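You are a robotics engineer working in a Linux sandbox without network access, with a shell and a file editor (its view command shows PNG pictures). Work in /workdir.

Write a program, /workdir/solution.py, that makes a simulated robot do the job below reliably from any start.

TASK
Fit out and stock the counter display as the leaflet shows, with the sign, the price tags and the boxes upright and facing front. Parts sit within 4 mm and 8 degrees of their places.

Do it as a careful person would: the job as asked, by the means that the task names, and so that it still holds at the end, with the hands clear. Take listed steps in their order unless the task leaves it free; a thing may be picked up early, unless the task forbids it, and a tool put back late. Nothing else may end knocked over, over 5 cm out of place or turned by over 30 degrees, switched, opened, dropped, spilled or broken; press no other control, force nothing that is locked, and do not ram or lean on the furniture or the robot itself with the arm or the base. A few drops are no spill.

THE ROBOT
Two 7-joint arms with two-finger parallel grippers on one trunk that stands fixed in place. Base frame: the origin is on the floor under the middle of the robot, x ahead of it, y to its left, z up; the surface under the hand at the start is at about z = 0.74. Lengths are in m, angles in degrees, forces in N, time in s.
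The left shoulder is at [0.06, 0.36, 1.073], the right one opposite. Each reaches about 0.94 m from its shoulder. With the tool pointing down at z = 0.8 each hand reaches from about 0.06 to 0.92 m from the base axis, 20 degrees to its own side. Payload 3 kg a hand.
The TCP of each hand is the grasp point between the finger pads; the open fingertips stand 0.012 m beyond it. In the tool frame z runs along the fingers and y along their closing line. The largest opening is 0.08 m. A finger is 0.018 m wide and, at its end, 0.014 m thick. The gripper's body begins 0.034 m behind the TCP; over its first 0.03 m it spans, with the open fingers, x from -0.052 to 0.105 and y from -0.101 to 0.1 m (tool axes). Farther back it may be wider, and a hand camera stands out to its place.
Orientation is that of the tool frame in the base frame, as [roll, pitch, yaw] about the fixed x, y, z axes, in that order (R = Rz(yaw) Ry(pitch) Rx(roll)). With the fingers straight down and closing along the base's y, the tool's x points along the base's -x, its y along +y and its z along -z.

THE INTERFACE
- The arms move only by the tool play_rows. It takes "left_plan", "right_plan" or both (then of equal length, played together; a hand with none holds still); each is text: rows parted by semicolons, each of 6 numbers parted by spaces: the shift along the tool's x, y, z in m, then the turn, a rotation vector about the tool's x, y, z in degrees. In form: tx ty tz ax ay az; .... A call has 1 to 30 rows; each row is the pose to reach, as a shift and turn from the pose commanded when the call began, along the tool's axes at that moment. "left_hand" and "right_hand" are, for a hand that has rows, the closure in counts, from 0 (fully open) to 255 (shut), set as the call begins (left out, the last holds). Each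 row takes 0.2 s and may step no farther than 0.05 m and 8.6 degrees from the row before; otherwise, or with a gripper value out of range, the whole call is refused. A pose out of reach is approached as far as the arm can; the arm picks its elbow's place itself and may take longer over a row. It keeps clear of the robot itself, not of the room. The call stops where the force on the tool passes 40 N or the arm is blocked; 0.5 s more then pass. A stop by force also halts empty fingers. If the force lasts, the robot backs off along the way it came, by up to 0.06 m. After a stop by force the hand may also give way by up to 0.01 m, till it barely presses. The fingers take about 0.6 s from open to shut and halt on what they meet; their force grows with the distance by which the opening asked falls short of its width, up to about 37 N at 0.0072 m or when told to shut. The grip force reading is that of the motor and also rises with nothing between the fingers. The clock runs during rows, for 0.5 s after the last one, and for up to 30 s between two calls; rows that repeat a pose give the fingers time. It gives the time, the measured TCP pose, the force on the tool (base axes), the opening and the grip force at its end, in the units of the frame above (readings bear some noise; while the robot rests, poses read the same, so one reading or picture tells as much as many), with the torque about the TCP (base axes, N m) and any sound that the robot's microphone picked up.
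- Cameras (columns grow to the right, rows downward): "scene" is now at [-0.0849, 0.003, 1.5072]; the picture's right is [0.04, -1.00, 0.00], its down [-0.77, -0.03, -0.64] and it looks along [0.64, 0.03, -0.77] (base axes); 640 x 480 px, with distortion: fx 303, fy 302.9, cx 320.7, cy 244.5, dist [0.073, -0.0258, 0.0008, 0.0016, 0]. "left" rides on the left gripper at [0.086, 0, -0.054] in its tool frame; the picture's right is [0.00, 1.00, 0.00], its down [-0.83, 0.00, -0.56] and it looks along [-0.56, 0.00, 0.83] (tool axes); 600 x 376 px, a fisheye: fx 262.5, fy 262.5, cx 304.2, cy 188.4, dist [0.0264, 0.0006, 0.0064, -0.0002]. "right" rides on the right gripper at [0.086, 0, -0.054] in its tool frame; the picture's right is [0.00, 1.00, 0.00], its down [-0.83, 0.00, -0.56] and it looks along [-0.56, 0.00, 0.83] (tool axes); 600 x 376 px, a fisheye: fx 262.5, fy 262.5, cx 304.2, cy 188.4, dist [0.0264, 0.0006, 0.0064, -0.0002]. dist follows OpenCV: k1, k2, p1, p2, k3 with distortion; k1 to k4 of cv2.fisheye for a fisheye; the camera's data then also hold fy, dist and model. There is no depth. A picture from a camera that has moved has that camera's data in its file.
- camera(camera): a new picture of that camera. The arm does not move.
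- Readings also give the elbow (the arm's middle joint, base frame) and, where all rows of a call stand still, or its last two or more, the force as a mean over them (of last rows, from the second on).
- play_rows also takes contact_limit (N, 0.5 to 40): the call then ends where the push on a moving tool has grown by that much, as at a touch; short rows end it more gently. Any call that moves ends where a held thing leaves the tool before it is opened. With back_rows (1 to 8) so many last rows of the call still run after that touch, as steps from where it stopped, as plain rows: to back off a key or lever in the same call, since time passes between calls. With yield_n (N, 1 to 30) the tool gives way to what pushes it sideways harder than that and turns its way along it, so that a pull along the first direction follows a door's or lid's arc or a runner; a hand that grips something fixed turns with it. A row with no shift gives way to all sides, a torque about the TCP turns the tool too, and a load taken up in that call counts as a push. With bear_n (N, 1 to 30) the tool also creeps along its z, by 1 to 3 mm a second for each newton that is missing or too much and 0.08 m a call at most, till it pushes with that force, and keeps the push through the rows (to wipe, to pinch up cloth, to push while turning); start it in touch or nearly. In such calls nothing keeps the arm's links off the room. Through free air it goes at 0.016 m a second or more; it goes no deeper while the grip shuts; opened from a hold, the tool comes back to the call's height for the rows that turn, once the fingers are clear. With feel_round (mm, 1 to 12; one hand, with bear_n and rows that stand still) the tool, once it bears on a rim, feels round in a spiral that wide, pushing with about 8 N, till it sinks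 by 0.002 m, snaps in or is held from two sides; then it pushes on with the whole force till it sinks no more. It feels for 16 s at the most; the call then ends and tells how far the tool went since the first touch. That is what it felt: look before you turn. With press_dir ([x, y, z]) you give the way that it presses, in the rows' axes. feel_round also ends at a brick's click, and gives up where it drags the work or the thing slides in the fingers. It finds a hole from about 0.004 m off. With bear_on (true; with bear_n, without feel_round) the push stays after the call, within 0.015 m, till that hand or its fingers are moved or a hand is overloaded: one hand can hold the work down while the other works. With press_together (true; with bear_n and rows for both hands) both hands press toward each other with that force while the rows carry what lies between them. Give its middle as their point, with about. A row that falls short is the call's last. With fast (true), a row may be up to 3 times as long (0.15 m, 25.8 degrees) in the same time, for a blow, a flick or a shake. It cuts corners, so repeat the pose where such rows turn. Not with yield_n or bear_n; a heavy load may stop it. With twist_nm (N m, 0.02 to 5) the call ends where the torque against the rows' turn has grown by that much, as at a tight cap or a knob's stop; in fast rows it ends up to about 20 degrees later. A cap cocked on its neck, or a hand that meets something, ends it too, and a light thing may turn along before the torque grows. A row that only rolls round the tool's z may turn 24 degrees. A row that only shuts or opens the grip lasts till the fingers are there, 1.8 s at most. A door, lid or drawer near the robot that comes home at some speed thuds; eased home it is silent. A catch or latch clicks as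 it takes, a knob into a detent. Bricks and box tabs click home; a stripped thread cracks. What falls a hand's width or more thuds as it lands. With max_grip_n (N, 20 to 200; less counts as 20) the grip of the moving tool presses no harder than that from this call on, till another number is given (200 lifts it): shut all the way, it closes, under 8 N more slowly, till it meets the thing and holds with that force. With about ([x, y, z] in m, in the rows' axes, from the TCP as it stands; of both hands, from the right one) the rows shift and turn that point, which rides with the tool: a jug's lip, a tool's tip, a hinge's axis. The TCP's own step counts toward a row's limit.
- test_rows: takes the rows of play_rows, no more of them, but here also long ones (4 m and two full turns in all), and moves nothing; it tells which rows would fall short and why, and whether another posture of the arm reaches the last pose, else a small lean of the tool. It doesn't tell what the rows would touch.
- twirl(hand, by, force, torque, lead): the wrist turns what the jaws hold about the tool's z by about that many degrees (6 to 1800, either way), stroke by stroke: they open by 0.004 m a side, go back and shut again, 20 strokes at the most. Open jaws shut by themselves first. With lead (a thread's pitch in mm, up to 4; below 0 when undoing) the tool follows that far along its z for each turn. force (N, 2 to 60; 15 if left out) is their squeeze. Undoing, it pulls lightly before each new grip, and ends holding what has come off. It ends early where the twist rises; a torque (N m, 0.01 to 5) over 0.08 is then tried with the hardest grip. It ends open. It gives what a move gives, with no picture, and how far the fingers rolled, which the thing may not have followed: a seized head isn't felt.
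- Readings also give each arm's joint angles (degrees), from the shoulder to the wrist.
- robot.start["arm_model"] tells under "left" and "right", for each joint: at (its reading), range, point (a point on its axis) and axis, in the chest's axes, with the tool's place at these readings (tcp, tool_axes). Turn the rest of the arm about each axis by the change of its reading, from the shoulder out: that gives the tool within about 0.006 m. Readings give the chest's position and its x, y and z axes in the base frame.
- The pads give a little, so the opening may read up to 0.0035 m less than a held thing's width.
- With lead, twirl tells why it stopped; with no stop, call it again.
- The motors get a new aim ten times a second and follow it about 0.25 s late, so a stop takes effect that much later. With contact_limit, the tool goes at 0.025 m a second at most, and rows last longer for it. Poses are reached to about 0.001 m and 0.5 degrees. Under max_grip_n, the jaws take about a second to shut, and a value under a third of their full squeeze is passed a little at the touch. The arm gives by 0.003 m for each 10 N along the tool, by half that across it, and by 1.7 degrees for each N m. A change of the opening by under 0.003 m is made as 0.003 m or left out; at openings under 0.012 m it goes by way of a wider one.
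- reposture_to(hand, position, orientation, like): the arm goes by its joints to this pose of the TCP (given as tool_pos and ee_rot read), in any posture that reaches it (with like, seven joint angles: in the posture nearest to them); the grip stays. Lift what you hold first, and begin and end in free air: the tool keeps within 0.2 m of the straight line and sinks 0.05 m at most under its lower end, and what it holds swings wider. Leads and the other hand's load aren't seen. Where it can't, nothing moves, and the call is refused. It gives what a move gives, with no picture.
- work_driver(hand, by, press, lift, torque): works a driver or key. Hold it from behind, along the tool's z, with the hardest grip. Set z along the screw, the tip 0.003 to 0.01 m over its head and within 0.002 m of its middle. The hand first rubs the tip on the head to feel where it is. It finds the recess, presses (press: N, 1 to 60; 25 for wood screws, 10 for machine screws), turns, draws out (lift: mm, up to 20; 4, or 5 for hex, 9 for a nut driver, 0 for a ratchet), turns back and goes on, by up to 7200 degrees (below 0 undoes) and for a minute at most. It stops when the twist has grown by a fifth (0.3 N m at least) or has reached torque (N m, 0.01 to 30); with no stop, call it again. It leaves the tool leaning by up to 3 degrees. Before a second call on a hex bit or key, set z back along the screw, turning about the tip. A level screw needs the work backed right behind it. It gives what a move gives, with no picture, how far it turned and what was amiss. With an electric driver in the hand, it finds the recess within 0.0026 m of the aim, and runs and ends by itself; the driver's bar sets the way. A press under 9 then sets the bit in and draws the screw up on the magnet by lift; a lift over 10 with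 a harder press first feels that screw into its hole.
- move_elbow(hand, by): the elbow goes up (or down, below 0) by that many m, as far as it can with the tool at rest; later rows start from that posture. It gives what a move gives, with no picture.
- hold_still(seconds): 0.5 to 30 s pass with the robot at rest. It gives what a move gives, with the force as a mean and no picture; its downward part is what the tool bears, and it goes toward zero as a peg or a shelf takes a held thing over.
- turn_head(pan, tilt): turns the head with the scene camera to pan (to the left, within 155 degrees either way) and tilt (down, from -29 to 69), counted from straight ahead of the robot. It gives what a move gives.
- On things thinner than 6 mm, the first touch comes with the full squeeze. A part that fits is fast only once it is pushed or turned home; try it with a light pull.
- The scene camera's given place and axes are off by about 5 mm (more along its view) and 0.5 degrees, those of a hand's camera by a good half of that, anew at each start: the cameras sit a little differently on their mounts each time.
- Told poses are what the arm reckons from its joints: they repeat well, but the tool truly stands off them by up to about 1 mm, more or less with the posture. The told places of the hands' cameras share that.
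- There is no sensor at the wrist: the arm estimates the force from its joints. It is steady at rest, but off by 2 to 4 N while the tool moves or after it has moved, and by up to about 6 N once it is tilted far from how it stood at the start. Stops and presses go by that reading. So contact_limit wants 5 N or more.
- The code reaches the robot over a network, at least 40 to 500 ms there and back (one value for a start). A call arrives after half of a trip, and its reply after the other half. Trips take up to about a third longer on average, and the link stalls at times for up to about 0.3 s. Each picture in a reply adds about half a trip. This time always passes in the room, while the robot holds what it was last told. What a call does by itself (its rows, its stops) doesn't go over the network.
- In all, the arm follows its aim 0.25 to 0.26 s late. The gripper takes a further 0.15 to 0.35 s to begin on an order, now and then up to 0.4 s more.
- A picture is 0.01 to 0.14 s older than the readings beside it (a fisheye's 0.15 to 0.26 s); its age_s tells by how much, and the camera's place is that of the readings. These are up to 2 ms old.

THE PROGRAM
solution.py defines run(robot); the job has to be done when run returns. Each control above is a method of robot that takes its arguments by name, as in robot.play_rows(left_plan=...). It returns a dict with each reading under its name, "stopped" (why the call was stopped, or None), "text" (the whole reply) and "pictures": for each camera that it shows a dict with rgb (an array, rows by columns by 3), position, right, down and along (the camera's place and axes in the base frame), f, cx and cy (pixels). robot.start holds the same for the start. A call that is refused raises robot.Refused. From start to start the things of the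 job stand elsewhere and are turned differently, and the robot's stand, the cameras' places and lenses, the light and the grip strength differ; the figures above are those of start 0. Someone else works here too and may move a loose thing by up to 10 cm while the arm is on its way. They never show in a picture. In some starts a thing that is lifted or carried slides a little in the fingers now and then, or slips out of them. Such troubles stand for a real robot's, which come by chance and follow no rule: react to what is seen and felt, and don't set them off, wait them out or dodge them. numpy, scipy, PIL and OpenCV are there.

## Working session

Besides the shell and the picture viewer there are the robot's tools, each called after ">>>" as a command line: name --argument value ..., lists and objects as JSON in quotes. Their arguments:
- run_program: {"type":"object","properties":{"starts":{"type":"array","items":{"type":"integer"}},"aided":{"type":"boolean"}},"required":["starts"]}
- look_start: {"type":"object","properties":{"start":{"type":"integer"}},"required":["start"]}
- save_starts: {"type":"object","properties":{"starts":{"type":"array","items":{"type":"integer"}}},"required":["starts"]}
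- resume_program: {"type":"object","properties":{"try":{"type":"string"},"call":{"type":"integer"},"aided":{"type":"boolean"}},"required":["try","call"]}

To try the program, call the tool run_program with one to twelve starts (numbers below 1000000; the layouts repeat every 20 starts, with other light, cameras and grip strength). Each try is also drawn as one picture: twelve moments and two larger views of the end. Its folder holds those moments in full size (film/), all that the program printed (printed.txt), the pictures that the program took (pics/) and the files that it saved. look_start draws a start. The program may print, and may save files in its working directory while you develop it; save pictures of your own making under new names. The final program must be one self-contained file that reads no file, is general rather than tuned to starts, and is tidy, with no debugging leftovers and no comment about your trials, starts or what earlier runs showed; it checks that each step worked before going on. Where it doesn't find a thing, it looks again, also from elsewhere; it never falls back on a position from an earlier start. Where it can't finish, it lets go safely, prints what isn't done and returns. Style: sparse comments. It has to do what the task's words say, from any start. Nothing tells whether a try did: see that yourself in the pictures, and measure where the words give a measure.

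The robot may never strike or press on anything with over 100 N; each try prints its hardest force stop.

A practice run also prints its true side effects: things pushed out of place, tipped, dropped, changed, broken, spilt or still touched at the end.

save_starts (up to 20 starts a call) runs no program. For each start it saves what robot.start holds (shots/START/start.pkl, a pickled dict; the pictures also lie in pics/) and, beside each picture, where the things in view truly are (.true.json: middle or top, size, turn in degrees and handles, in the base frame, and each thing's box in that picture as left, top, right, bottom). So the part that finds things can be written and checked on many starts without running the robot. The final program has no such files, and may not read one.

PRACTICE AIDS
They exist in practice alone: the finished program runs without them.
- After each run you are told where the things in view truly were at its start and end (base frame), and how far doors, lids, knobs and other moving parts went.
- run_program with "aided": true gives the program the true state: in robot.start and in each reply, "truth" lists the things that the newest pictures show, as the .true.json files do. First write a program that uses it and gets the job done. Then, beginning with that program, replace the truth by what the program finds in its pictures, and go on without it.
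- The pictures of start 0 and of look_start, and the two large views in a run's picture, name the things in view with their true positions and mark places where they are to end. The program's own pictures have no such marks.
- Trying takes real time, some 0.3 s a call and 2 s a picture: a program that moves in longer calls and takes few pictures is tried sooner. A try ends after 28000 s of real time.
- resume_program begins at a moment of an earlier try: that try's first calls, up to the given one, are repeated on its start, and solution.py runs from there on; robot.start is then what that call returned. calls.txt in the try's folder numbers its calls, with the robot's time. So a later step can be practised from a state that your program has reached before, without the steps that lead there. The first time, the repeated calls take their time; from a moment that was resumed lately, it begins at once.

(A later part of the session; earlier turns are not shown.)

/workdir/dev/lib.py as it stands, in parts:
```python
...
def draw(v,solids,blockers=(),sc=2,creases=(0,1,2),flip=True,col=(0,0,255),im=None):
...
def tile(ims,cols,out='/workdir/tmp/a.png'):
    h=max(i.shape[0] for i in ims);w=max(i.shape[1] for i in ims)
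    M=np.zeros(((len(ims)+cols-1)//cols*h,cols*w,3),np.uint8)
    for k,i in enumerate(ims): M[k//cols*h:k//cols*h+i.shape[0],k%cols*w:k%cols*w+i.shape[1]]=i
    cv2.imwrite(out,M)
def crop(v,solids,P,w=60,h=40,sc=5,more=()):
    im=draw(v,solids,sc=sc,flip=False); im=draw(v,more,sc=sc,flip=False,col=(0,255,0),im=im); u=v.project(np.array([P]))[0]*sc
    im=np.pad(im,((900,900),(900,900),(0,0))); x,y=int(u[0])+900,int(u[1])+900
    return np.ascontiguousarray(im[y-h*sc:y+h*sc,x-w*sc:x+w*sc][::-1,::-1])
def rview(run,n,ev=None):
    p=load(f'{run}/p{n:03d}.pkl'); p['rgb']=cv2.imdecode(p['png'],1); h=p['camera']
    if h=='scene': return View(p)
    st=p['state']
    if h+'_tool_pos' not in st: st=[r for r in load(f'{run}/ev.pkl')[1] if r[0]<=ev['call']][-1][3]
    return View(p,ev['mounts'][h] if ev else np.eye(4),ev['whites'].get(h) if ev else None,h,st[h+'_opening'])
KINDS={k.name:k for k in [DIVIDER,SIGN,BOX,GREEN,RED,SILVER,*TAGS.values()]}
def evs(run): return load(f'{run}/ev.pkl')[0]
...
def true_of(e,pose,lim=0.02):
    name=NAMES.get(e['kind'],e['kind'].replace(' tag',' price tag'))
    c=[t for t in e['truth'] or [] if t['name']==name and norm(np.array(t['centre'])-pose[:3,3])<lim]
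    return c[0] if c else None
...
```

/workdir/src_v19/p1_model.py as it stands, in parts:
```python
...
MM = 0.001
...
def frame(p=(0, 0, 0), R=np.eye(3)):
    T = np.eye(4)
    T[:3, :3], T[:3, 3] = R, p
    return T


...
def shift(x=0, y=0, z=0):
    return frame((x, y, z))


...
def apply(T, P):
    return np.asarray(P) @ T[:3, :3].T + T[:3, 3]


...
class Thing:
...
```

```bash
cd /workdir && cat src/p4_body.py; cat dev/hooks.py; cat dev/lib.py; cat dev/resume.py; cat tmp/edit.py
```

```text
# ---------------------------------------------------------------- moving and looking

class Setback(Exception):
    """A step went wrong; another attempt may still succeed."""


def twist(T):
    """The tool's turn about the vertical, in degrees from DOWN."""
    M = T @ DOWN
    return np.arctan2(M[1, 0] - M[0, 1], M[0, 0] + M[1, 1]) / DEG


def paced(path, stride, swing=7 * DEG):
    """Poses along a path, a stride or a swing apart at most, easing in and out."""
    steps = [offset(A, B) for A, B in zip(path, path[1:])]
    effort = np.cumsum([0] + [max(norm(d[:3]) / stride, norm(d[3:]) / swing) + 1e-9 for d in steps])
    if effort[-1] > 3 and stride > 0.01:
        shares = np.r_[0.3, 0.7, np.ones(int(np.ceil(effort[-1])) - 2), 0.7, 0.3]
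    else:
        shares = np.ones(int(np.ceil(effort[-1])))
    marks = np.interp(np.cumsum(shares) / shares.sum() * effort[-1], effort, np.arange(len(path)))
    return [path[k] @ nudge(steps[k] * (m - k)) for m, k in zip(marks, np.minimum(marks.astype(int), len(steps) - 1))]


class Body:
    """The robot's controls in terms of poses."""

    def __init__(self, robot):
        self.robot, self.reading = robot, robot.start
        self.arms = {hand: Arm(robot.start, hand) for hand in HANDS}
        self.mounts = {hand: np.eye(4) for hand in HANDS}
        self.biases = {hand: np.zeros(3) for hand in HANDS}
        self.whites = {}
        self.lenses = {hand: View(robot.start['pictures'][hand], hand=hand, opening=OPEN) for hand in HANDS}

    def call(self, control, **arguments):
        try:
            self.reading = {**self.reading, **getattr(self.robot, control)(**arguments)}
        except self.robot.Refused as refusal:
            raise Setback(f'{control} was refused ({refusal})')
        return self.reading

    def tool(self, hand):
        """The tool's pose, in agreement with the told place of its camera."""
        R = Rotation.from_euler('xyz', self.reading[hand + '_ee_rot'], degrees=True).as_matrix()
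        return frame(self.reading[hand + '_tool_pos'] + self.biases[hand], R)

    def opening(self, hand):
        return self.reading[hand + '_opening']

    def look(self, camera):
        picture = self.call('camera', camera=camera)['pictures'][camera]
        if camera == 'scene':
            return View(picture)
        view = View(picture, self.mounts[camera], self.whites.get(camera), camera, self.opening(camera))
        self.biases[camera] += 0.4 * (view.tool - self.tool(camera))[:3, 3].clip(-1.5 * MM, 1.5 * MM)
        return view

    def play(self, hand, poses, opening=None, rest=2, **options):
        """Goes through the poses and rests; tells why the move was stopped, or None."""
        poses = list(poses) + [poses[-1]] * rest
        if opening is not None:
            options[hand + '_hand'] = int(round(255 * np.clip(1 - opening / OPEN, 0, 1)))
        for chunk in np.array_split(poses, int(np.ceil(len(poses) / 22))):
            rows = [offset(self.tool(hand), T) / [1, 1, 1, DEG, DEG, DEG] for T in chunk]
            options[hand + '_plan'] = '; '.join(' '.join(f'{x:.5f}' for x in row) for row in rows)
            if self.call('play_rows', **options)['stopped']:
                return self.reading['stopped']
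            if differ(self.tool(hand), chunk[-1], 15, 5):
                return f'the {hand} arm fell short'
        return None

    def follow(self, hand, path, stride):
        stopped = self.play(hand, paced(path, stride))
        if stopped:
            raise Setback(stopped)

    def line(self, hand, *poses, stride=0.01):
        self.follow(hand, [self.tool(hand), *poses], stride)

    def settle(self, hand, pose):
        for _ in range(3):
            if not differ(self.tool(hand), pose, 0.35, 0.2):
                break
            self.line(hand, pose)

    def feel(self, hand, pose, limit, stride=2.5 * MM):
        """Creeps toward pose until a touch; tells how far short it stopped."""
        self.play(hand, paced([self.tool(hand), pose], stride), rest=1, contact_limit=limit)
        return norm(self.tool(hand)[:3, 3] - pose[:3, 3])

    def grip(self, hand, opening):
        self.play(hand, [self.tool(hand)], opening, rest=5)

    def reaches(self, hand, pose):
        return self.arms[hand].strain(pose[None])[0] < RULED_OUT

    def route(self, hand, goal, obstacles, load):
        """A path to goal by way of the joints, no higher than the obstacles ask."""
        arm, start, best = self.arms[hand], self.tool(hand), None
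        for height in (0, 0.9, 0.95, 1.0, 1.05, 1.1, 1.15, 1.2):
            ups = [raised(T, max(height - T[2, 3], 0)) for T in (start, goal)]
            stops = arm.solve(np.array([start, blend(start, ups[0], 0.5), *ups, blend(goal, ups[1], 0.5), goal]))[0]
            q = np.concatenate([np.linspace(a, b, int(abs(b - a).max() / (2 * DEG)) + 2) for a, b in zip(stops, stops[1:])])
            path = arm.forward(q)[0]
            gap = clearance(path, hand_solids(self.opening(hand)), obstacles)
            if load:
                gap = np.minimum(gap, clearance(path @ load.pose, [load._replace(pose=np.eye(4))], obstacles))
            gone = np.cumsum(np.r_[0, norm(np.diff(path[:, :3, 3], axis=0), axis=1)])
            wanted = np.minimum(np.minimum(gap[0] + 0.15 * gone, gap[-1] + 0.15 * (gone[-1] - gone)), 0.025)
            lack = (wanted - gap).max()
            if best is None or lack < best[0] - 1 * MM:
                best = lack, [start, *path[1:-1], goal], gap.min() - min(gap[0], gap[-1], 0)
            if lack < 2 * MM:
                break
        if best[2] < -1 * MM:
            raise Setback('there is no free way')
        return best[1]

    def travel(self, hand, goal, obstacles, load=None):
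        """Moves through free air, holding load (a solid in the tool's frame) if there is one."""
        self.follow(hand, self.route(hand, goal, obstacles, load), 0.042)

    def untwist(self, hand):
        """Brings a drifted elbow back up; call it in free air."""
        if abs(self.reading[hand + '_joint angles'][2]) > 25:
            like = self.arms[hand].solve(self.tool(hand)[None])[0][0] / DEG
            with suppress(Setback):
                self.call('reposture_to', hand=hand, position=list(self.reading[hand + '_tool_pos']),
                          orientation=list(self.reading[hand + '_ee_rot']), like=like.tolist())

    def vantages(self, hand, centre, points, distance, yaw, asides, obstacles, shun):
        """Tool poses from which the camera sees the points, preferably not from the eye shun, as (cost, pose)."""
        poses, costs = [], []
        for dyaw, tilt, slant, aside, far in product([0, 180] + both([25, 50, 90, 135]), (0, 15, -15, -30),
                                                     (23, 35), asides, (1, 1.3)):
            T = turn('z', yaw + dyaw) @ turn('y', tilt) @ DOWN
            ray = unit(np.array([-np.sin(slant * DEG), aside, np.cos(slant * DEG)]))
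            poses.append(shift(*centre) @ T @ shift(*(-far * distance * ray - CAMERA[:3, 3])))
            costs.append(abs(dyaw) / 60 + abs(tilt) / 20 + (slant - 23) / 20 + 3 * (far - 1) + 0.5 * asides.index(aside))
        poses = np.array(poses)
        costs = costs + self.arms[hand].strain(poses) + tightness(clearance(poses, hand_solids(OPEN), obstacles), 50, 20)
        if shun is not None:
            costs += 6 * ramp(norm((poses @ CAMERA)[:, :3, 3] - shun, axis=1), 0.12, 0.04)
        lens, found = self.lenses[hand], []
        for k in np.argsort(costs)[:40]:
            if costs[k] < min([RULED_OUT] + [cost for cost, _ in found]):
                lens.pose = poses[k] @ CAMERA
                found.append((costs[k] + 10 * (1 - lens.shows(points, obstacles).mean()), poses[k]))
        return found


# ================= dev hooks
import pickle, time, traceback
LOG = open('log.txt', 'w'); REC = []; STATE = {'n': 0, 'truth': None, 'pic': None, 'calls': 0}
NAMES = {'sign': 'header sign', 'divider': 'shelf divider', 'box': 'mini cling film box', 'silver roll': 'mini cling film roll', 'red roll': 'snack bag roll'}
def log(*a): LOG.write(' '.join(str(x) for x in a) + '\n'); LOG.flush()
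def fmt(v, d=1): return '[' + ' '.join('%.*f' % (d, x) for x in v) + ']'
UN = np.array([MM] * 3 + [DEG] * 3)
def vs_truth(kind, pose):
    name = NAMES.get(kind.name, kind.name.replace(' tag', ' price tag'))
    c = [t for t in STATE['truth'] or [] if t['name'] == name]
    if not c: return ''
    t = min(c, key=lambda t: norm(np.array(t['centre']) - pose[:3, 3])); e = apply(inv(level(pose)), t['centre']) / MM
    if norm(e) > 130: return ''
    return 'true%s y%.0f t%s' % (fmt(e), (t['yaw'] - heading(pose) + 90) % 180 - 90, t['tilt'])
class Spy:
    def __init__(s, r): s.r = r; s.start = r.start; s.Refused = r.Refused; STATE['truth'] = r.start.get('truth')
    def __getattr__(s, name):
        f = getattr(s.r, name)
        def call(**kw):
            STATE['calls'] += 1
            try: r = f(**kw)
            except s.r.Refused as e: log('REFUSED', name, e); raise
            if r.get('truth'): STATE['truth'] = r['truth']
            if name == 'camera':
                STATE['n'] += 1; p = dict(r['pictures'][kw['camera']]); ok, png = cv2.imencode('.png', p.pop('rgb')); p['png'] = png
                p['state'] = {k: v for k, v in {**(REC[-1][3] if REC else s.start), **r}.items() if k not in ('pictures', 'text', 'arm_model')}; p['camera'] = kw['camera']
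                pickle.dump(p, open('p%03d.pkl' % STATE['n'], 'wb'))
            elif name != 'test_rows':
                h = kw.get('hand') or ('left' if 'left_plan' in kw else 'right')
                REC.append((STATE['calls'], name, {k: v for k, v in kw.items()}, {k: v for k, v in r.items() if k != 'pictures'}))
                if name not in ('play_rows', 'turn_head'): log('   #%d' % STATE['calls'], name, h, r.get(h + '_joint angles'))
                if r['stopped'] and 'contact_limit' not in kw: log('   #%d STOP' % STATE['calls'], r['stopped'][:250])
                extra = [l for l in r['text'].split('\n') if 'sound' in l.lower() or 'heard' in l.lower()]
                if extra: log('   #%d' % STATE['calls'], extra)
            return r
        return call
EV = []
def dev(what, room, *a):
    b = room.body; n = STATE['n']; ev = dict(what=what, pic=n, call=STATE['calls'], mounts=dict(b.mounts), whites=dict(b.whites), display=room.display,
        things=[(t.kind.name, t.pose.copy()) for t in room.things], truth=STATE['truth'])
    for x in a:
        if isinstance(x, Thing): ev['kind'] = x.kind.name; ev['pose'] = x.pose.copy(); ev['index'] = room.things.index(x) if x in room.things else None
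        elif isinstance(x, Fit): ev['fit'] = tuple(x)
        elif isinstance(x, np.ndarray) and x.shape == (4, 4): ev['grip'] = x.copy()
    if what == 'measure' and room.on_display(a[1].pose): what = ev['what'] = 'post'
    elif what == 'measure': what = ev['what'] = 'pre'
    EV.append(ev); pre = '  %s p%d #%d' % (what, n, STATE['calls'])
    if what == 'calibrated':
        t = [t for t in STATE['truth'] or [] if t['name'] == 'counter display']
        log(pre, '%.2f' % a[0].support, fmt(a[0].pose[:3, 3] / MM), '%.1f' % heading(a[0].pose), t and (t[0]['centre'], t[0]['yaw']))
    elif what == 'survey': log(pre, len(room.things), '; '.join(t.kind.name[:3] + vs_truth(t.kind, t.pose)[4:-3] for t in room.things))
    elif what == 'grasp':
        g = a[1]; z = g.grip[:3, 2]; ev['grasp'] = tuple(g._replace(thing=room.things.index(g.thing))); ev['place'] = a[0].name
        log('%s: %s c%.1f s%.0f cam%+d ln%.0f rl%.0f rel%s t=%.0f' % (a[0].name, g.hand[0], g.cost, g.grip[0, 3] / MM, np.sign(g.grip[0, 0]), np.arcsin(z[0]) / DEG, np.arctan2(z[1], -z[2]) / DEG, fmt(offset(room.display @ a[0].pose, g.release)[1:3] / MM, 0), b.reading['t']))
    elif what in ('pre', 'post', 'again', 'near', 'shown', 'hunt'):
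        v, t, f = a; log(pre, 'sup%.2f' % f.support, fmt(offset(t.pose, f.pose) / UN), 'e%.2f' % f.ends, vs_truth(t.kind, f.pose), *['th%.0f n%d' % (np.arctan2(f.pose[2, 1], f.pose[2, 2]) / DEG, f.count)] * bool(t.kind.form == 'plate' and (t.toppled or what in ('hunt', 'shown'))))
    elif what in ('gripped', 'watch'):
        v, t, g = a[:3]; h = v.hand; T = b.tool(h) @ inv(g)
        if what == 'gripped': STATE['g0'] = g.copy()
        log(pre, 'op%.1f' % (b.opening(h) / MM), 'F' + fmt(b.reading[h + '_ft_force']), vs_truth(t.kind, T), 'd' + fmt(offset(inv(STATE['g0']), inv(g)) / UN))
    elif what == 'slide': log(pre, 'm%.2f' % a[1], fmt((offset(np.eye(4), a[0]) / UN)[[0, 2, 4]]))
    elif what == 'sight': log(pre, 'sup%.2f/%d' % (a[0].support, a[0].count), fmt((offset(room.display, a[0].pose) / UN)[[0, 1, 2, 5]]))
    elif what == 'down': log(pre, 'short%.1f' % (a[2] / MM), 'F' + fmt(b.reading[a[0] + '_ft_force']), (b.reading['stopped'] or '')[:30], 'q' + fmt(b.reading[a[0] + '_joint angles'], 0))
    elif what == 'note': log(pre, *[x for x in a if isinstance(x, (str, int, float))])
def final(spy):
    if not STATE['truth']: return
    spy.turn_head(pan=0, tilt=50); spy.camera(camera='scene'); TT = STATE['truth']; D = EV[-1]['display'].copy(); worst = []
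    td = [t for t in TT if t['name'] == 'counter display']
    if td: D[:2, 3] = td[0]['centre'][:2]
    for p in leaflet_steps():
        name = NAMES.get(p.kind.name, p.kind.name.replace(' tag', ' price tag')); S = D @ p.pose; c = [t for t in TT if t['name'] == name]
        if p.kind == GREEN: continue
        e = min([apply(inv(S), t['centre']) / MM for t in c] or [np.full(3, 99.)], key=norm); worst.append((norm(e), p.name, fmt(e)))
    worst.sort(reverse=True); log('FINAL', sum(w[0] > 30 for w in worst), 'unseen;', '; '.join('%s %s' % w[1:] for w in [w for w in worst if w[0] < 30][:2]))
_run = run
def run(robot):
    t0 = time.time()
    try: spy = Spy(robot); _run(spy); final(spy)
    except Exception: log(traceback.format_exc()); print(traceback.format_exc()[-600:])
    pickle.dump((EV, REC), open('ev.pkl', 'wb')); log('real %.0f s cpu %.0f' % (time.time() - t0, time.process_time()))
import sys,pickle,glob,time
for f in sorted(glob.glob('/workdir/src/p*.py')): exec(compile(open(f).read(),f,'exec'))
np.set_printoptions(precision=2,suppress=True,linewidth=170)
def load(f): return pickle.load(open(f,'rb'))
def tpose(t): return shift(*t['centre'])@turn('z',t['yaw'])
def tool_of(st,h): return frame(st[h+'_tool_pos'],Rotation.from_euler('xyz',st[h+'_ee_rot'],degrees=True).as_matrix())
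def hand_of(name): return 'right' if name in('red','green','dr0','dr1','dr2','rackr') else 'left'
def dview(n,name,mounts=None):
    p=load(f'/workdir/data/{n}/{name}.pkl')
    if name=='scene': return View(p)
    h=hand_of(name); return View(p,mounts[h] if mounts else np.eye(4),None,h,p['state'][h+'_opening'])
KN={'header sign':SIGN,'shelf divider':DIVIDER,'mini cling film box':BOX,'mini cling film roll':SILVER,'snack bag roll':RED,**{c+' price tag':k for c,k in TAGS.items()}}
def truth(n): return load(f'/workdir/data/{n}/start.pkl')['truth']
def tdisp(TT):
    t=[t for t in TT if t['name']=='counter display'][0]; T=tpose(t); T[2,3]=TABLE; return T
def draw(v,solids,blockers=(),sc=2,creases=(0,1,2),flip=True,col=(0,0,255),im=None):
    if im is None:
        im=(np.clip(v.rgb*(0.6+0.4*v.usable[...,None])*190,0,255)).astype(np.uint8)[:,:,::-1]
        im=cv2.resize(im,None,fx=sc,fy=sc,interpolation=cv2.INTER_CUBIC)
    for s in solids:
        P=outline(s,v.eye,creases)[0]
        if len(P):
            for u in (v.project(P[~hidden(P,v.eye,blockers)])+0.5)*sc-0.5:
                if abs(u).max()<5000: cv2.circle(im,(int(round(u[0])),int(round(u[1]))),1,col,-1)
    return np.ascontiguousarray(im[::-1,::-1]) if flip and v.fisheye else im
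def tile(ims,cols,out='/workdir/tmp/a.png'):
    h=max(i.shape[0] for i in ims);w=max(i.shape[1] for i in ims)
    M=np.zeros(((len(ims)+cols-1)//cols*h,cols*w,3),np.uint8)
    for k,i in enumerate(ims): M[k//cols*h:k//cols*h+i.shape[0],k%cols*w:k%cols*w+i.shape[1]]=i
    cv2.imwrite(out,M)
def crop(v,solids,P,w=60,h=40,sc=5,more=()):
    im=draw(v,solids,sc=sc,flip=False); im=draw(v,more,sc=sc,flip=False,col=(0,255,0),im=im); u=v.project(np.array([P]))[0]*sc
    im=np.pad(im,((900,900),(900,900),(0,0))); x,y=int(u[0])+900,int(u[1])+900
    return np.ascontiguousarray(im[y-h*sc:y+h*sc,x-w*sc:x+w*sc][::-1,::-1])
def rview(run,n,ev=None):
    p=load(f'{run}/p{n:03d}.pkl'); p['rgb']=cv2.imdecode(p['png'],1); h=p['camera']
    if h=='scene': return View(p)
    st=p['state']
    if h+'_tool_pos' not in st: st=[r for r in load(f'{run}/ev.pkl')[1] if r[0]<=ev['call']][-1][3]
    return View(p,ev['mounts'][h] if ev else np.eye(4),ev['whites'].get(h) if ev else None,h,st[h+'_opening'])
KINDS={k.name:k for k in [DIVIDER,SIGN,BOX,GREEN,RED,SILVER,*TAGS.values()]}
def evs(run): return load(f'{run}/ev.pkl')[0]
NAMES = {'sign': 'header sign', 'divider': 'shelf divider', 'box': 'mini cling film box', 'silver roll': 'mini cling film roll', 'red roll': 'snack bag roll'}
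def true_of(e,pose,lim=0.02):
    name=NAMES.get(e['kind'],e['kind'].replace(' tag',' price tag'))
    c=[t for t in e['truth'] or [] if t['name']==name and norm(np.array(t['centre'])-pose[:3,3])<lim]
    return c[0] if c else None
def world(e,skip=True):
    ths=[Thing(KINDS[k],p) for i,(k,p) in enumerate(e['things']) if not(skip and i==e.get('index'))]
    return placed(e['display'],DISPLAY)+[t.solid for t in ths]
RUNS=sorted(glob.glob('/workdir/runs/01[01]_*'))
import os
def rawview(run,n,mounts,whites,R,call):
    p=load(f"{run}/p{n:03d}.pkl"); p['rgb']=cv2.imdecode(p['png'],1); h=p['camera']; st=p['state']
    if h=='scene': return View(p)
    if h+'_tool_pos' not in st: st=[r for r in R if r[0]<=call][-1][3]
    v=View(p,mounts[h],whites.get(h),h,st[h+'_opening']); v.reading=tool_of(st,h); return v
def recal(run,E,R):
    if not os.path.exists(run+'/recal.pkl'):
        e=E[0]; vs=[rawview(run,n,{h:np.eye(4) for h in HANDS},e['whites'],R,3) for n in range(2,8)]
        f,m=calibrate(vs,e['fit'][0],[Thing(KINDS[k],p).solid for k,p in e['things']]); pickle.dump((f.pose,m),open(run+'/recal.pkl','wb'))
    return load(run+'/recal.pkl')
def each(whats,form=None,runs=None):
    for run in runs or RUNS:
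        E,R=load(run+'/ev.pkl'); old=run.split('/')[-1]<'012'
        if old: disp,mounts=recal(run,E,R)
        for e in E:
            if e['what'] in whats and (form is None or KINDS[e['kind']].form in form):
                if old: e['mounts'],e['display']=mounts,disp
                e['run']=run; e['R']=R; e['E']=E
                yield e,rawview(run,e['pic'],e['mounts'],e['whites'],R,e['call'])
"""python3 dev/resume.py TEST.py RUN:CALL [RUN:CALL ...] -> solution.py that goes on from those moments (practice only)"""
import sys,base64,zlib,subprocess
exec(open('/workdir/dev/lib.py').read())
states=[]
for a in sys.argv[2:]:
    name,call=a.split(':'); call=int(call); run='/workdir/runs/'+name; n=name.split('start')[1]
    E,R=load(run+'/ev.pkl'); e=[e for e in E if e['call']<=call][-1]
    nxt=[x for x in E if x['call']>call]
    if nxt and nxt[0]['what'] in ('grasp','note','post','pre'): e=nxt[0]
    st=load(f'/workdir/shots/{n}/start.pkl'); st={k:v for k,v in st.items()}
    st['pictures']={h:{**p,'rgb':np.full((376,600,3),128,np.uint8)} for h,p in st['pictures'].items() if h!='scene'}
    rd={}
    for r in R:
        if r[0]<=call: rd.update(r[3])
    first=[x for x in E if x['what']=='grasp'][0]
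    states.append(dict(start=st,t=rd['t'],reading=rd,display=e['display'],mounts=e['mounts'],whites=e['whites'],things=e['things'],first=first['things'],place=[x['place'] for x in E if x['what']=='grasp' and x['call']<=call][-1],tool=rd['left_tool_pos']+rd['right_tool_pos']))
blob=base64.b64encode(zlib.compress(pickle.dumps(states))).decode()
subprocess.run(['/workdir/build.sh','dev'])
open('/workdir/solution.py','a').write('''

import base64, zlib
STATES = pickle.loads(zlib.decompress(base64.b64decode(%r)))
KINDS = {k.name: k for k in [DIVIDER, SIGN, BOX, GREEN, RED, SILVER, *TAGS.values()]}
def restore(robot):
    s = min(STATES, key=lambda s: abs(s['t'] - robot.start['t']) + 100 * norm(np.array(s['tool']) - (robot.start['left_tool_pos'] + robot.start['right_tool_pos'])))
    robot.start = {**s['start'], **s['reading'], **{k: v for k, v in robot.start.items() if k != 'pictures'}, 'arm_model': s['start']['arm_model'], 'chest position': s['start']['chest position'], 'chest axes': s['start']['chest axes']}
    job = Job(robot); room = job.room; job.body.mounts, job.body.whites, room.display = s['mounts'], s['whites'], s['display']
    room.things = [Thing(KINDS[k], p) for k, p in s['things']]
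    room.rack = [x for k, p in s['first'] if KINDS[k].form == 'plate' for x in holder(Thing(KINDS[k], p))]
    job.emptied = [Thing(KINDS[k], p) for k, p in s['first'] if not any(norm(t.pose[:3, 3] - p[:3, 3]) < 0.01 for t in room.things)]
    for place in job.steps:
        if place.name == s['place']: break
        job.done[place.name] = min((t for t in room.things if t.kind == place.kind), key=lambda t: norm((t.pose - room.display @ place.pose)[:3, 3]))
    return job, s
def place_of(job, name): return [p for p in job.steps if p.name == name][0]
def true_err(job, name):
    p = place_of(job, name); return vs_truth(p.kind, job.room.display @ p.pose)
'''%blob+open(sys.argv[1]).read()+'''
def run(robot):
    try: spy = Spy(robot); job, s = restore(spy); test(job, s, spy)
    except Exception: log(traceback.format_exc()); print(traceback.format_exc()[-900:])
    pickle.dump((EV, REC), open('ev.pkl', 'wb'))
''')
def sub(f, a, b):
    s = open(f).read()
    assert s.count(a) == 1, (f, a, s.count(a))
    open(f, 'w').write(s.replace(a, b))
def between(f, a, b, new):
    s = open(f).read()
    i = s.index(a); j = s.index(b, i) if b else len(s)
    open(f, 'w').write(s[:i] + new + s[j:])
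P1,P2,P3,P4,P5,P6=['/workdir/src/'+n for n in 'p1_model.py p2_vision.py p3_plan.py p4_body.py p5_room.py p6_job.py'.split()]
```

```bash
cd /workdir && ls runs | tail -30; grep -n -A40 '^white tag' runs/037_start120/log.txt | head -60
```

```text
029_start100
029_start101
029_start102
029_start103
029_start104
029_start105
029_start106
029_start107
029_start108
029_start109
029_start110
029_start111
031_start100
032_start105
033_start105
034_start105
035_start105
036_start100
037_start112
037_start113
037_start114
037_start115
037_start116
037_start117
037_start118
037_start119
037_start120
037_start123
037_start127
037_start128
77:white tag: l c1.0 s-0 cam-1 ln0 rl0 rel[0 -0] t=446
78-   #216 reposture_to left [55.9, 3.2, 4.8, 144.0, -0.2, 32.4, -31.8]
79-  pre p43 #217 sup0.99 [0.4 -1.3 -0.1 0.0 0.1 -0.2] e0.97 true[-0.6 0.6 0.1] y-0 t0
80-  near p44 #223 sup1.00 [0.2 -0.2 0.0 -0.0 -0.0 -0.1] e1.00 true[-0.8 0.8 0.1] y0 t0
81-  gripped p45 #229 op2.5 F[-0.7 1.5 1.2] true[-0.7 0.7 0.0] y-0 t0 d[0.0 -0.0 -0.0 0.0 -0.0 0.0]
82-  watch p46 #232 op2.5 F[1.1 1.6 1.2] true[-1.6 -0.2 0.0] y-0 t1 d[0.5 -0.1 0.0 -0.1 -0.0 0.0]
83-  sight p46 #232 sup0.76/381 [0.3 1.5 -0.3 0.0]
84-  down p46 #237 short0.6 F[0.3 1.4 1.6]  q[54 58 -14 70 15 54 40]
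85-  watch p47 #238 op2.5 F[0.3 1.4 1.6] true[-1.9 -0.5 -0.6] y0 t0 d[0.6 -0.2 0.0 -0.2 -0.0 0.0]
86-  sight p47 #238 sup0.65/268 [-0.2 1.9 0.0 0.3]
87-  down p47 #242 short1.5 F[-0.3 -0.1 1.6]  q[54 60 -13 68 15 53 40]
88-  post p48 #247 sup0.59 [2.3 3.2 0.1 0.0 -0.0 0.2] e0.21 true[-5.7 0.3 -0.9] y-1 t0
89-   #250 reposture_to left [-45.8, -35.3, 0.8, 140.4, 0.3, 74.6, -44.9]
90-  again p49 #252 sup0.47 [-3.2 3.2 0.0 -0.0 0.0 0.3] e0.47 true[-0.2 0.3 -0.9] y-1 t0
91-   #260 reposture_to left [44.0, 42.6, 1.5, 69.6, -0.9, 67.9, -36.5]
92-  hunt p52 #261 sup0.10 [0.0 -0.0 0.0 -0.0 0.0 0.0] e0.14 true[85.5 58.3 -31.3] y26 t0 th32 n27
93-   #264 reposture_to left [-46.1, -34.8, 1.0, 140.1, 0.5, 74.6, -45.5]
94-  note p53 #266 scan white tag [ 0.59 -0.18  0.78]
95-  note p54 #268 scan white tag [ 0.59 -0.18  0.78]
96-  note p55 #270 scan white tag [ 0.59 -0.18  0.78]
97-   #275 reposture_to left [1.3, -30.8, 0.2, 157.5, 0.3, 68.2, 1.2]
98-  note p57 #276 scan white tag [0.33 0.35 0.78]
99-   #278 reposture_to left [61.0, 18.4, -0.5, 104.3, 0.3, 57.5, 60.4]
100-  note p58 #279 scan white tag [ 0.4  -0.19  0.78]
101-   #282 reposture_to left [-45.8, -35.0, 0.9, 140.5, 0.4, 74.5, -45.1]
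102-   #286 reposture_to left [1.1, -32.1, 0.0, 158.1, 0.6, 68.6, 0.8]
103-  note p60 #287 scan white tag [0.33 0.35 0.78]
104-   #289 reposture_to left [60.7, 17.5, 0.0, 105.8, 0.1, 56.6, 60.6]
105-  note p61 #290 scan white tag [ 0.4  -0.19  0.78]
106-   #293 reposture_to left [-45.9, -34.7, 1.0, 140.2, 0.3, 74.4, -45.3]
107-   #297 reposture_to left [1.1, -30.2, 0.7, 156.9, 1.0, 68.1, 1.3]
108-  note p63 #298 scan white tag [0.33 0.35 0.78]
109-   #300 reposture_to left [60.4, 19.6, 0.1, 102.6, 0.0, 58.4, 60.5]
110-  note p64 #301 scan white tag [ 0.41 -0.2   0.78]
111-   #304 reposture_to left [-46.0, -34.7, 0.6, 140.3, 0.6, 74.5, -45.3]
112-   #306 reposture_to right [44.6, -6.2, 4.8, 138.5, 0.6, 47.7, 49.2]
113-  note p65 #307 scan white tag [0.4  0.   0.77]
114-   #309 reposture_to right [-45.9, -35.0, 0.9, 140.4, 0.3, 74.5, -44.9]
115-   #311 reposture_to left [14.7, -14.2, 0.4, 144.4, 4.2, 64.1, 12.9]
116-  note p66 #312 scan white tag [0.4  0.25 0.77]
117-   #314 reposture_to left [-46.0, -34.3, 0.7, 140.1, 0.7, 74.6, -45.9]
```

```bash
cd /workdir && grep -n -A200 '^red roll, back' runs/037_start117/log.txt | cut -c1-170 | head -90
```

```text
209:red roll, back: l c6.3 s69 cam+1 ln-0 rl27 rel[-7 10] t=1004
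210-   #539 reposture_to left [58.5, 52.5, 0.6, 57.6, -0.6, 69.9, 57.3]
211-  pre p112 #540 sup0.88 [1.9 0.3 0.1 0.0 -0.4 -0.0] e1.00 true[-3.2 -0.3 0.1] y0 t75
212-  near p113 #546 sup0.81 [-1.3 0.7 0.0 0.0 0.0 0.1] e0.94 true[-1.9 -1.0 0.1] y-0 t75
213-  gripped p114 #552 op41.7 F[-0.1 -1.1 0.3] true[-3.1 -0.3 0.1] y0 t75 d[0.0 0.0 0.0 -0.0 -0.0 0.0]
214-  slide p115 #554 m0.96 [0.0 0.0 0.0]
215-  watch p115 #554 op41.7 F[-0.1 0.0 -1.7] true[-3.0 -0.7 0.8] y0 t75 d[0.0 0.0 0.0 -0.0 -0.0 0.0]
216-  slide p116 #558 m0.86 [0.0 0.0 0.0]
217-  watch p116 #558 op41.7 F[0.5 -0.8 -0.6] true[-3.4 0.5 0.2] y0 t51 d[0.0 0.0 0.0 -0.0 -0.0 0.0]
218-  sight p116 #558 sup0.46/392 [0.2 -0.5 0.1 0.3]
219-  down p116 #562 short0.3 F[-1.7 -2.0 -0.5]  q[31 45 20 100 -68 33 -172]
220-   #566 reposture_to left [40.2, 25.3, 2.6, 101.2, -1.6, 53.1, -179.1]
221-  post p117 #568 sup0.81 [2.3 0.5 0.1 0.0 0.2 -0.2] e0.92 true[1.8 0.2 0.2] y-0 t75
222-  note p117 #568 off [2.2 0.5 0.1 0.0 0.2 -0.2] true[4.0 0.7 0.3] y-0 t75
223-red roll, front: r c3.5 s50 cam+1 ln1 rl5 rel[-7 8] t=1078
224-  pre p118 #573 sup0.96 [-2.3 -0.5 -0.1 0.0 0.0 -0.0] e1.00 
225-  near p119 #579 sup0.79 [0.3 -0.1 -0.1 -0.0 0.0 0.1] e0.91 
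226-  gripped p120 #583 op41.8 F[0.0 0.7 -0.7]  d[0.0 0.0 0.0 0.0 -0.0 0.0]
227-  slide p121 #585 m0.88 [-0.0 0.0 -0.0]
228-  watch p121 #585 op41.8 F[-0.3 0.0 -4.9]  d[0.0 0.0 0.0 0.0 -0.0 0.0]
229-  slide p122 #587 m0.89 [0.0 0.0 0.0]
230-  watch p122 #587 op41.8 F[0.2 0.2 -1.1] true[3.9 70.4 -86.9] y-0 t75 d[0.0 0.0 0.0 0.0 -0.0 0.0]
231-  sight p122 #587 sup0.65/394 [0.5 1.3 -0.7 -0.6]
232-  down p122 #591 short0.9 F[0.8 -0.3 -1.8]  q[35 20 -6 144 -7 14 -50]
233-  post p123 #596 sup0.78 [-0.3 -1.0 0.1 -0.0 0.2 -0.1] e1.00 true[4.2 63.8 0.3] y-0 t75
234-  note p123 #596 off [-0.2 -1.0 0.1 -0.0 0.2 -0.1] true[4.0 62.7 0.3] y-0 t75
235-silver roll, back: r c9.2 s-68 cam-1 ln0 rl33 rel[-9 10] t=1139
236-  pre p124 #598 sup0.97 [-0.7 -0.6 0.0 -0.0 -0.0 0.2] e1.00 true[-1.0 0.9 0.2] y-0 t75
237-  near p125 #604 sup0.97 [-0.3 0.1 0.0 0.0 0.0 -0.0] e0.95 true[-0.7 0.9 0.2] y-0 t75
238-  gripped p126 #610 op45.4 F[0.3 -1.5 -0.9] true[-1.0 0.7 0.2] y-0 t75 d[0.0 -0.0 0.0 -0.0 -0.0 -0.0]
239-  slide p127 #612 m0.97 [0.0 0.0 0.0]
240-  watch p127 #612 op45.4 F[-0.6 -1.8 -3.3] true[-1.2 0.3 0.5] y-0 t75 d[0.0 -0.0 0.0 -0.0 -0.0 -0.0]
241-  slide p128 #616 m0.89 [0.0 0.0 0.0]
242-  watch p128 #616 op45.4 F[0.0 0.6 -2.1] true[-2.0 -0.3 -0.1] y0 t42 d[0.0 -0.0 0.0 -0.0 -0.0 -0.0]
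243-  sight p128 #616 sup0.64/540 [1.7 0.3 -0.3 -0.2]
244-  down p128 #620 short1.3 F[2.1 -1.1 1.6]  q[44 52 11 86 -63 39 -168]
245-   #624 reposture_to right [49.9, 36.7, 0.9, 83.6, -0.4, 60.0, -166.2]
246-  post p129 #626 sup0.96 [-1.5 1.2 0.1 0.0 0.0 -0.0] e0.97 true[-0.7 -0.2 0.2] y-0 t73
247-  note p129 #626 off [-1.7 1.2 0.1 -0.0 0.0 0.0] true[-2.4 1.0 0.3] y-0 t73
248-silver roll, front: l c3.4 s-54 cam-1 ln3 rl6 rel[-6 6] t=1226
249-   #629 reposture_to right [-46.0, -34.8, 0.9, 140.1, 0.4, 74.7, -45.5]
250-   #632 reposture_to left [-2.0, -2.9, -8.4, 142.8, -3.3, 54.7, -186.6]
251-  pre p130 #633 sup0.91 [-2.9 0.9 0.1 -0.0 0.3 0.0] e0.76 true[1.0 -0.9 0.1] y-0 t45
252-  again p131 #635 sup0.86 [-2.7 0.6 0.9 0.0 0.0 0.0] e0.85 true[0.8 -0.7 -0.7] y-0 t45
253-  near p132 #641 sup0.93 [-0.4 -0.0 -0.1 0.0 0.0 0.1] e0.91 true[1.1 -0.6 -0.6] y-0 t45
254-  gripped p133 #647 op45.6 F[0.1 0.1 1.5] true[0.7 -1.0 -0.7] y-0 t45 d[0.0 0.0 0.0 -0.0 0.0 0.0]
255-  slide p134 #649 m0.95 [0.0 0.0 0.0]
256-  watch p134 #649 op45.6 F[-1.2 1.0 -1.6] true[0.5 -1.3 -1.2] y-0 t45 d[0.0 0.0 0.0 -0.0 0.0 0.0]
257-  slide p135 #651 m0.89 [0.0 0.0 0.0]
258-  watch p135 #651 op45.6 F[-0.8 0.6 0.6] true[-1.2 0.5 -1.1] y-0 t52 d[0.0 0.0 0.0 -0.0 0.0 0.0]
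259-  sight p135 #651 sup0.78/500 [-0.8 0.6 -0.3 0.0]
260-  down p135 #655 short0.6 F[0.4 0.7 -0.2]  q[13 18 5 149 -8 6 -66]
261-  post p136 #660 sup0.78 [-0.4 -0.2 0.1 0.0 -0.1 -0.3] e0.92 true[0.9 -0.8 0.2] y-0 t41
262-  note p136 #660 off [-0.3 -0.2 0.1 -0.0 -0.1 -0.3] true[0.7 -1.0 0.3] y-0 t41
263-red roll, top: r c2.4 s23 cam+1 ln0 rl11 rel[-0 6] t=1300
264-  pre p137 #663 sup0.92 [-1.0 -0.6 -0.0 -0.0 -0.1 0.1] e1.00 
265-  near p138 #669 sup0.87 [1.2 -0.1 -0.3 0.0 0.0 0.0] e0.88 
266-  gripped p139 #675 op41.8 F[0.2 -0.7 -2.0]  d[0.0 -0.0 -0.0 0.0 -0.0 -0.0]
267-  slide p140 #677 m0.96 [-0.1 0.1 0.1]
268-  watch p140 #677 op41.8 F[0.9 1.1 -3.7]  d[0.0 -0.0 -0.0 0.0 -0.0 -0.0]
269-  slide p141 #680 m0.75 [-0.0 0.2 0.2]
270-  watch p141 #680 op41.8 F[0.0 0.6 -1.5] true[-3.5 -31.1 -119.3] y-0 t75 d[0.0 -0.0 -0.0 0.0 -0.0 -0.0]
271-  sight p141 #680 sup0.88/276 [-0.0 0.4 -0.1 -0.1]
272-  down p141 #684 short0.5 F[0.0 0.2 -1.9]  q[-2 22 28 136 -47 21 -20]
273-   #688 reposture_to right [27.3, 2.8, 4.4, 127.9, -0.4, 49.3, -55.4]
274-  post p142 #690 sup0.77 [-0.1 -1.1 -0.0 -0.0 0.1 -0.2] e0.86 true[3.9 32.7 -33.7] y-0 t75
275-  note p142 #690 off [-0.1 -1.1 -0.0 -0.0 0.1 -0.1] true[4.0 31.6 -33.7] y-0 t75
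276-silver roll, top: l c3.8 s-23 cam-1 ln0 rl14 rel[-7 9] t=1357
277-   #692 reposture_to right [-45.8, -34.8, 0.8, 140.1, 0.7, 74.6, -45.5]
278-  pre p143 #694 sup0.99 [-0.9 0.1 0.1 0.0 -0.2 -0.0] e1.00 true[-0.6 -0.2 0.1] y-0 t90
279-  near p144 #700 sup0.83 [1.7 0.4 -0.1 -0.0 0.0 0.0] e0.19 true[-2.3 -0.6 0.2] y-0 t90
280-  pre p145 #703 sup0.99 [-0.3 0.1 0.1 -0.0 -0.1 -0.0] e1.00 true[-0.2 -0.3 0.0] y-0 t90
281-  near p146 #709 sup0.80 [2.4 0.3 0.0 0.0 0.0 0.1] e0.27 true[-2.6 -0.6 0.0] y-0 t90
282-  gripped p147 #715 op45.4 F[-0.3 -1.3 0.5] true[-0.4 -1.2 0.1] y-0 t90 d[0.0 -0.0 -0.0 -0.0 -0.0 0.0]
283-  slide p148 #717 m0.99 [0.0 0.0 0.0]
284-  watch p148 #717 op45.4 F[-0.1 0.4 -1.4] true[-0.1 -1.0 0.7] y-0 t90 d[0.0 -0.0 -0.0 -0.0 -0.0 0.0]
285-  slide p149 #720 m0.89 [0.0 0.0 0.0]
286-  watch p149 #720 op45.4 F[-0.6 -1.0 -0.2] true[0.3 -0.1 0.2] y1 t74 d[0.0 -0.0 -0.0 -0.0 -0.0 0.0]
287-  sight p149 #720 sup0.67/400 [-0.7 0.7 -0.1 -0.0]
288-  down p149 #724 short0.8 F[-0.2 0.3 -1.1]  q[19 16 0 144 -32 7 -42]
289-  post p150 #729 sup0.76 [-1.8 0.3 -0.0 0.0 0.0 -0.0] e0.85 true[1.0 -0.4 -0.7] y-0 t91
290-  note p150 #729 off [-1.8 0.3 -0.0 -0.0 0.0 -0.0] true[-0.7 -0.2 -0.7] y-0 t91
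291-  post p151 #731 sup0.72 [-0.0 -0.2 0.1 0.0 -0.2 -0.0] e0.87 true[1.0 -0.6 -0.0] y-0 t0
292-  note p151 #731 off [-0.2 1.0 0.2 0.0 -0.6 -0.1] true[0.9 0.4 0.2] y-0 t0
293-  post p152 #733 sup0.93 [0.1 -0.1 0.1 -0.0 -0.1 -0.1] e0.98 true[0.4 -0.3 -0.0] y1 t0
294-  note p152 #733 off [-0.7 1.1 0.2 0.0 -0.2 0.1] true[-0.3 0.8 0.2] y1 t0
295-   #736 reposture_to right [22.9, 20.3, 1.5, 94.1, -0.2, 65.7, -62.8]
296-  post p153 #737 sup0.76 [0.5 0.2 -0.0 0.0 0.0 -0.1] e0.95 
297-  note p153 #737 off [-0.3 -0.7 -0.1 -0.0 0.1 -0.3] 
298-  post p154 #739 sup0.76 [0.2 0.6 -0.0 -0.0 0.0 0.0] e0.86 true[3.7 32.2 -33.7] y-0 t75
```

```bash
cd /workdir && cat tmp/t40.py; python3 tmp/t40.py '037_*'; python3 tmp/t40.py '029_*'
```

```text
exec(open('/workdir/dev/lib.py').read())
import collections
S=collections.defaultdict(list)
for run in sorted(sum([glob.glob('runs/'+a) for a in sys.argv[1:]],[])):
    E,R=load(run+'/ev.pkl')
    if 'Stopping' in open(run+'/printed.txt').read(): continue
    TTs=[e['truth'] for e in E if e['truth']]+[r[3].get('truth') for r in R[-3:] if r[3].get('truth')]
    D=E[-1]['display'].copy(); td=[t for t in TTs[-1] if t['name']=='counter display']
    if td: D[:2,3]=td[0]['centre'][:2]
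    for p in leaflet_steps():
        if p.kind==GREEN: continue
        name=NAMES.get(p.kind.name,p.kind.name.replace(' tag',' price tag')); G=D@p.pose
        for TT in TTs[::-1]:
            c=[apply(inv(G),t['centre'])/MM for t in TT if t['name']==name]; c=[e for e in c if norm(e)<15]
            if c: S[p.name].append((c[0],run[-2:])); break
for k,v in S.items():
    e=np.array([x[0] for x in v]); n=norm(e,axis=1); o=np.argsort(-n)[:3]
    print('%-20s n%2d mean%s sd%s'%(k,len(e),e.mean(0).round(1),e.std(0).round(1)),' '.join('%s:%.1f'%(v[i][1],n[i]) for i in o))
upper divider        n11 mean[-0.  -0.3  0.8] sd[0.7 0.3 0.1] 19:2.0 14:1.4 28:1.4
lower divider        n11 mean[0.1 0.1 0.4] sd[0.6 0.3 0.1] 14:1.3 27:1.1 16:1.1
sign                 n11 mean[ 1.1 -0.8  1.2] sd[0.5 0.9 0.1] 19:3.0 23:2.7 12:2.7
yellow tag           n11 mean[-0.1 -0.4  0.2] sd[0.5 0.5 0.1] 27:1.4 28:1.3 12:1.0
green tag            n11 mean[ 0.1 -0.8  0.2] sd[0.5 0.6 0.1] 19:2.1 15:1.4 13:1.4
white tag            n11 mean[-0.4 -0.5 -0.6] sd[0.9 0.4 0.1] 15:2.2 27:1.7 28:1.4
red tag              n11 mean[-0.6 -0.9 -0.6] sd[0.6 0.4 0.1] 15:2.2 19:1.7 27:1.5
box, back            n11 mean[ 0.6 -0.2  0.3] sd[0.6 0.8 0.1] 17:1.8 16:1.6 27:1.6
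box, front           n11 mean[ 0.  -0.5  0.3] sd[0.7 1.  0.1] 27:2.1 18:1.7 15:1.7
top box, back        n11 mean[0.6 0.1 0.3] sd[0.6 0.6 0.1] 16:1.6 17:1.5 27:1.3
top box, front       n11 mean[-0.1  0.5  0.3] sd[0.5 1.3 0.1] 18:2.4 27:2.1 23:1.8
silver roll, back    n11 mean[-0.   0.6  0.4] sd[0.8 0.4 0.1] 27:2.0 17:1.9 15:1.3
silver roll, front   n11 mean[-0.  -0.8  0.4] sd[0.9 0.6 0.1] 23:2.3 12:1.8 17:1.8
red roll, top        n 2 mean[-0.1 -0.6  0.4] sd[0.4 0.2 0. ] 19:0.9 12:0.7
silver roll, top     n11 mean[ 0.1 -0.1  0. ] sd[0.6 0.3 0.5] 28:1.7 18:1.0 13:0.8
red roll, back       n 8 mean[0.9 0.2 0.4] sd[1.9 0.4 0.1] 17:4.6 23:3.3 13:1.7
red roll, front      n 1 mean[ 0.3 -1.1  0.4] sd[0. 0. 0.] 28:1.3
upper divider        n10 mean[-0.1 -0.3  0.7] sd[0.5 0.6 0.1] 05:1.6 07:1.3 06:1.2
lower divider        n10 mean[-0.4 -0.3  0.3] sd[0.5 0.3 0.1] 10:1.2 05:1.2 11:1.2
sign                 n10 mean[ 1.1 -0.3  1.1] sd[0.5 0.2 0.1] 07:2.3 05:2.1 01:2.0
yellow tag           n10 mean[-0.5 -0.5  0.1] sd[0.4 0.4 0.1] 08:1.4 06:1.1 10:1.1
green tag            n10 mean[-0.2 -0.7  0.1] sd[0.6 0.3 0.1] 01:1.4 08:1.3 04:1.1
white tag            n10 mean[-0.4 -0.5 -0.7] sd[0.5 0.5 0.1] 09:1.7 01:1.5 08:1.4
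red tag              n10 mean[-0.1 -0.6 -0.7] sd[0.7 0.5 0.1] 11:1.7 04:1.5 07:1.5
box, back            n10 mean[ 0.4 -0.4  0.2] sd[1.5 0.8 0.1] 05:3.3 06:2.6 04:2.4
box, front           n10 mean[-0.4 -0.4  0.2] sd[1.1 1.2 0.1] 06:3.3 07:2.9 10:1.7
top box, back        n10 mean[-0.1 -0.2  0.2] sd[1.  1.1 0.1] 06:2.6 11:2.1 10:2.1
top box, front       n10 mean[-0.5  0.7  0.2] sd[1.4 2.4 0.1] 05:7.9 06:2.9 09:2.0
red roll, back       n 8 mean[0.7 0.5 0.3] sd[0.5 0.4 0.1] 05:1.6 04:1.2 02:1.2
silver roll, back    n10 mean[-0.8  0.8  0.3] sd[1.6 0.5 0.1] 05:3.7 10:3.6 02:2.0
silver roll, front   n10 mean[-0.5 -1.   0.3] sd[0.9 0.5 0.1] 06:3.3 10:1.7 05:1.5
silver roll, top     n10 mean[-0.2 -0.3 -0.3] sd[1.5 0.5 0.5] 06:3.2 11:2.2 07:1.8
red roll, front      n 2 mean[-0.3 -1.3  0.4] sd[0.2 0.2 0. ] 11:1.6 08:1.3
```

```bash
cd /workdir && cat > tmp/t60.py <<'EOF'
exec(open('/workdir/dev/lib.py').read())
run='/workdir/runs/037_start117'; E=evs(run); ims=[]
for e in E:
    if e['pic'] in (112,117) and e['what'] in('pre','post'):
        v=rview(run,e['pic'],e); k=KINDS[e['kind']]; f=e['fit'][0]; t=true_of(e,f)
        T=shift(*t['centre'])@frame(R=f[:3,:3])
        im=draw(v,[Thing(k,f).solid],flip=False,sc=1)
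        ims.append(np.ascontiguousarray(draw(v,[],sc=1)))
        for s in (-1,1):
            ims.append(crop(v,[Thing(k,f).solid],apply(f,[s*0.099,0,0]),w=60,h=37,sc=5,more=[Thing(k,T).solid]))
        print(apply(inv(f),v.eye)/MM)
tile(ims,3)
EOF
python3 tmp/t60.py
```

```text
[-89.51  -0.28 229.01]
[ 54.76  66.18 225.9 ]
```

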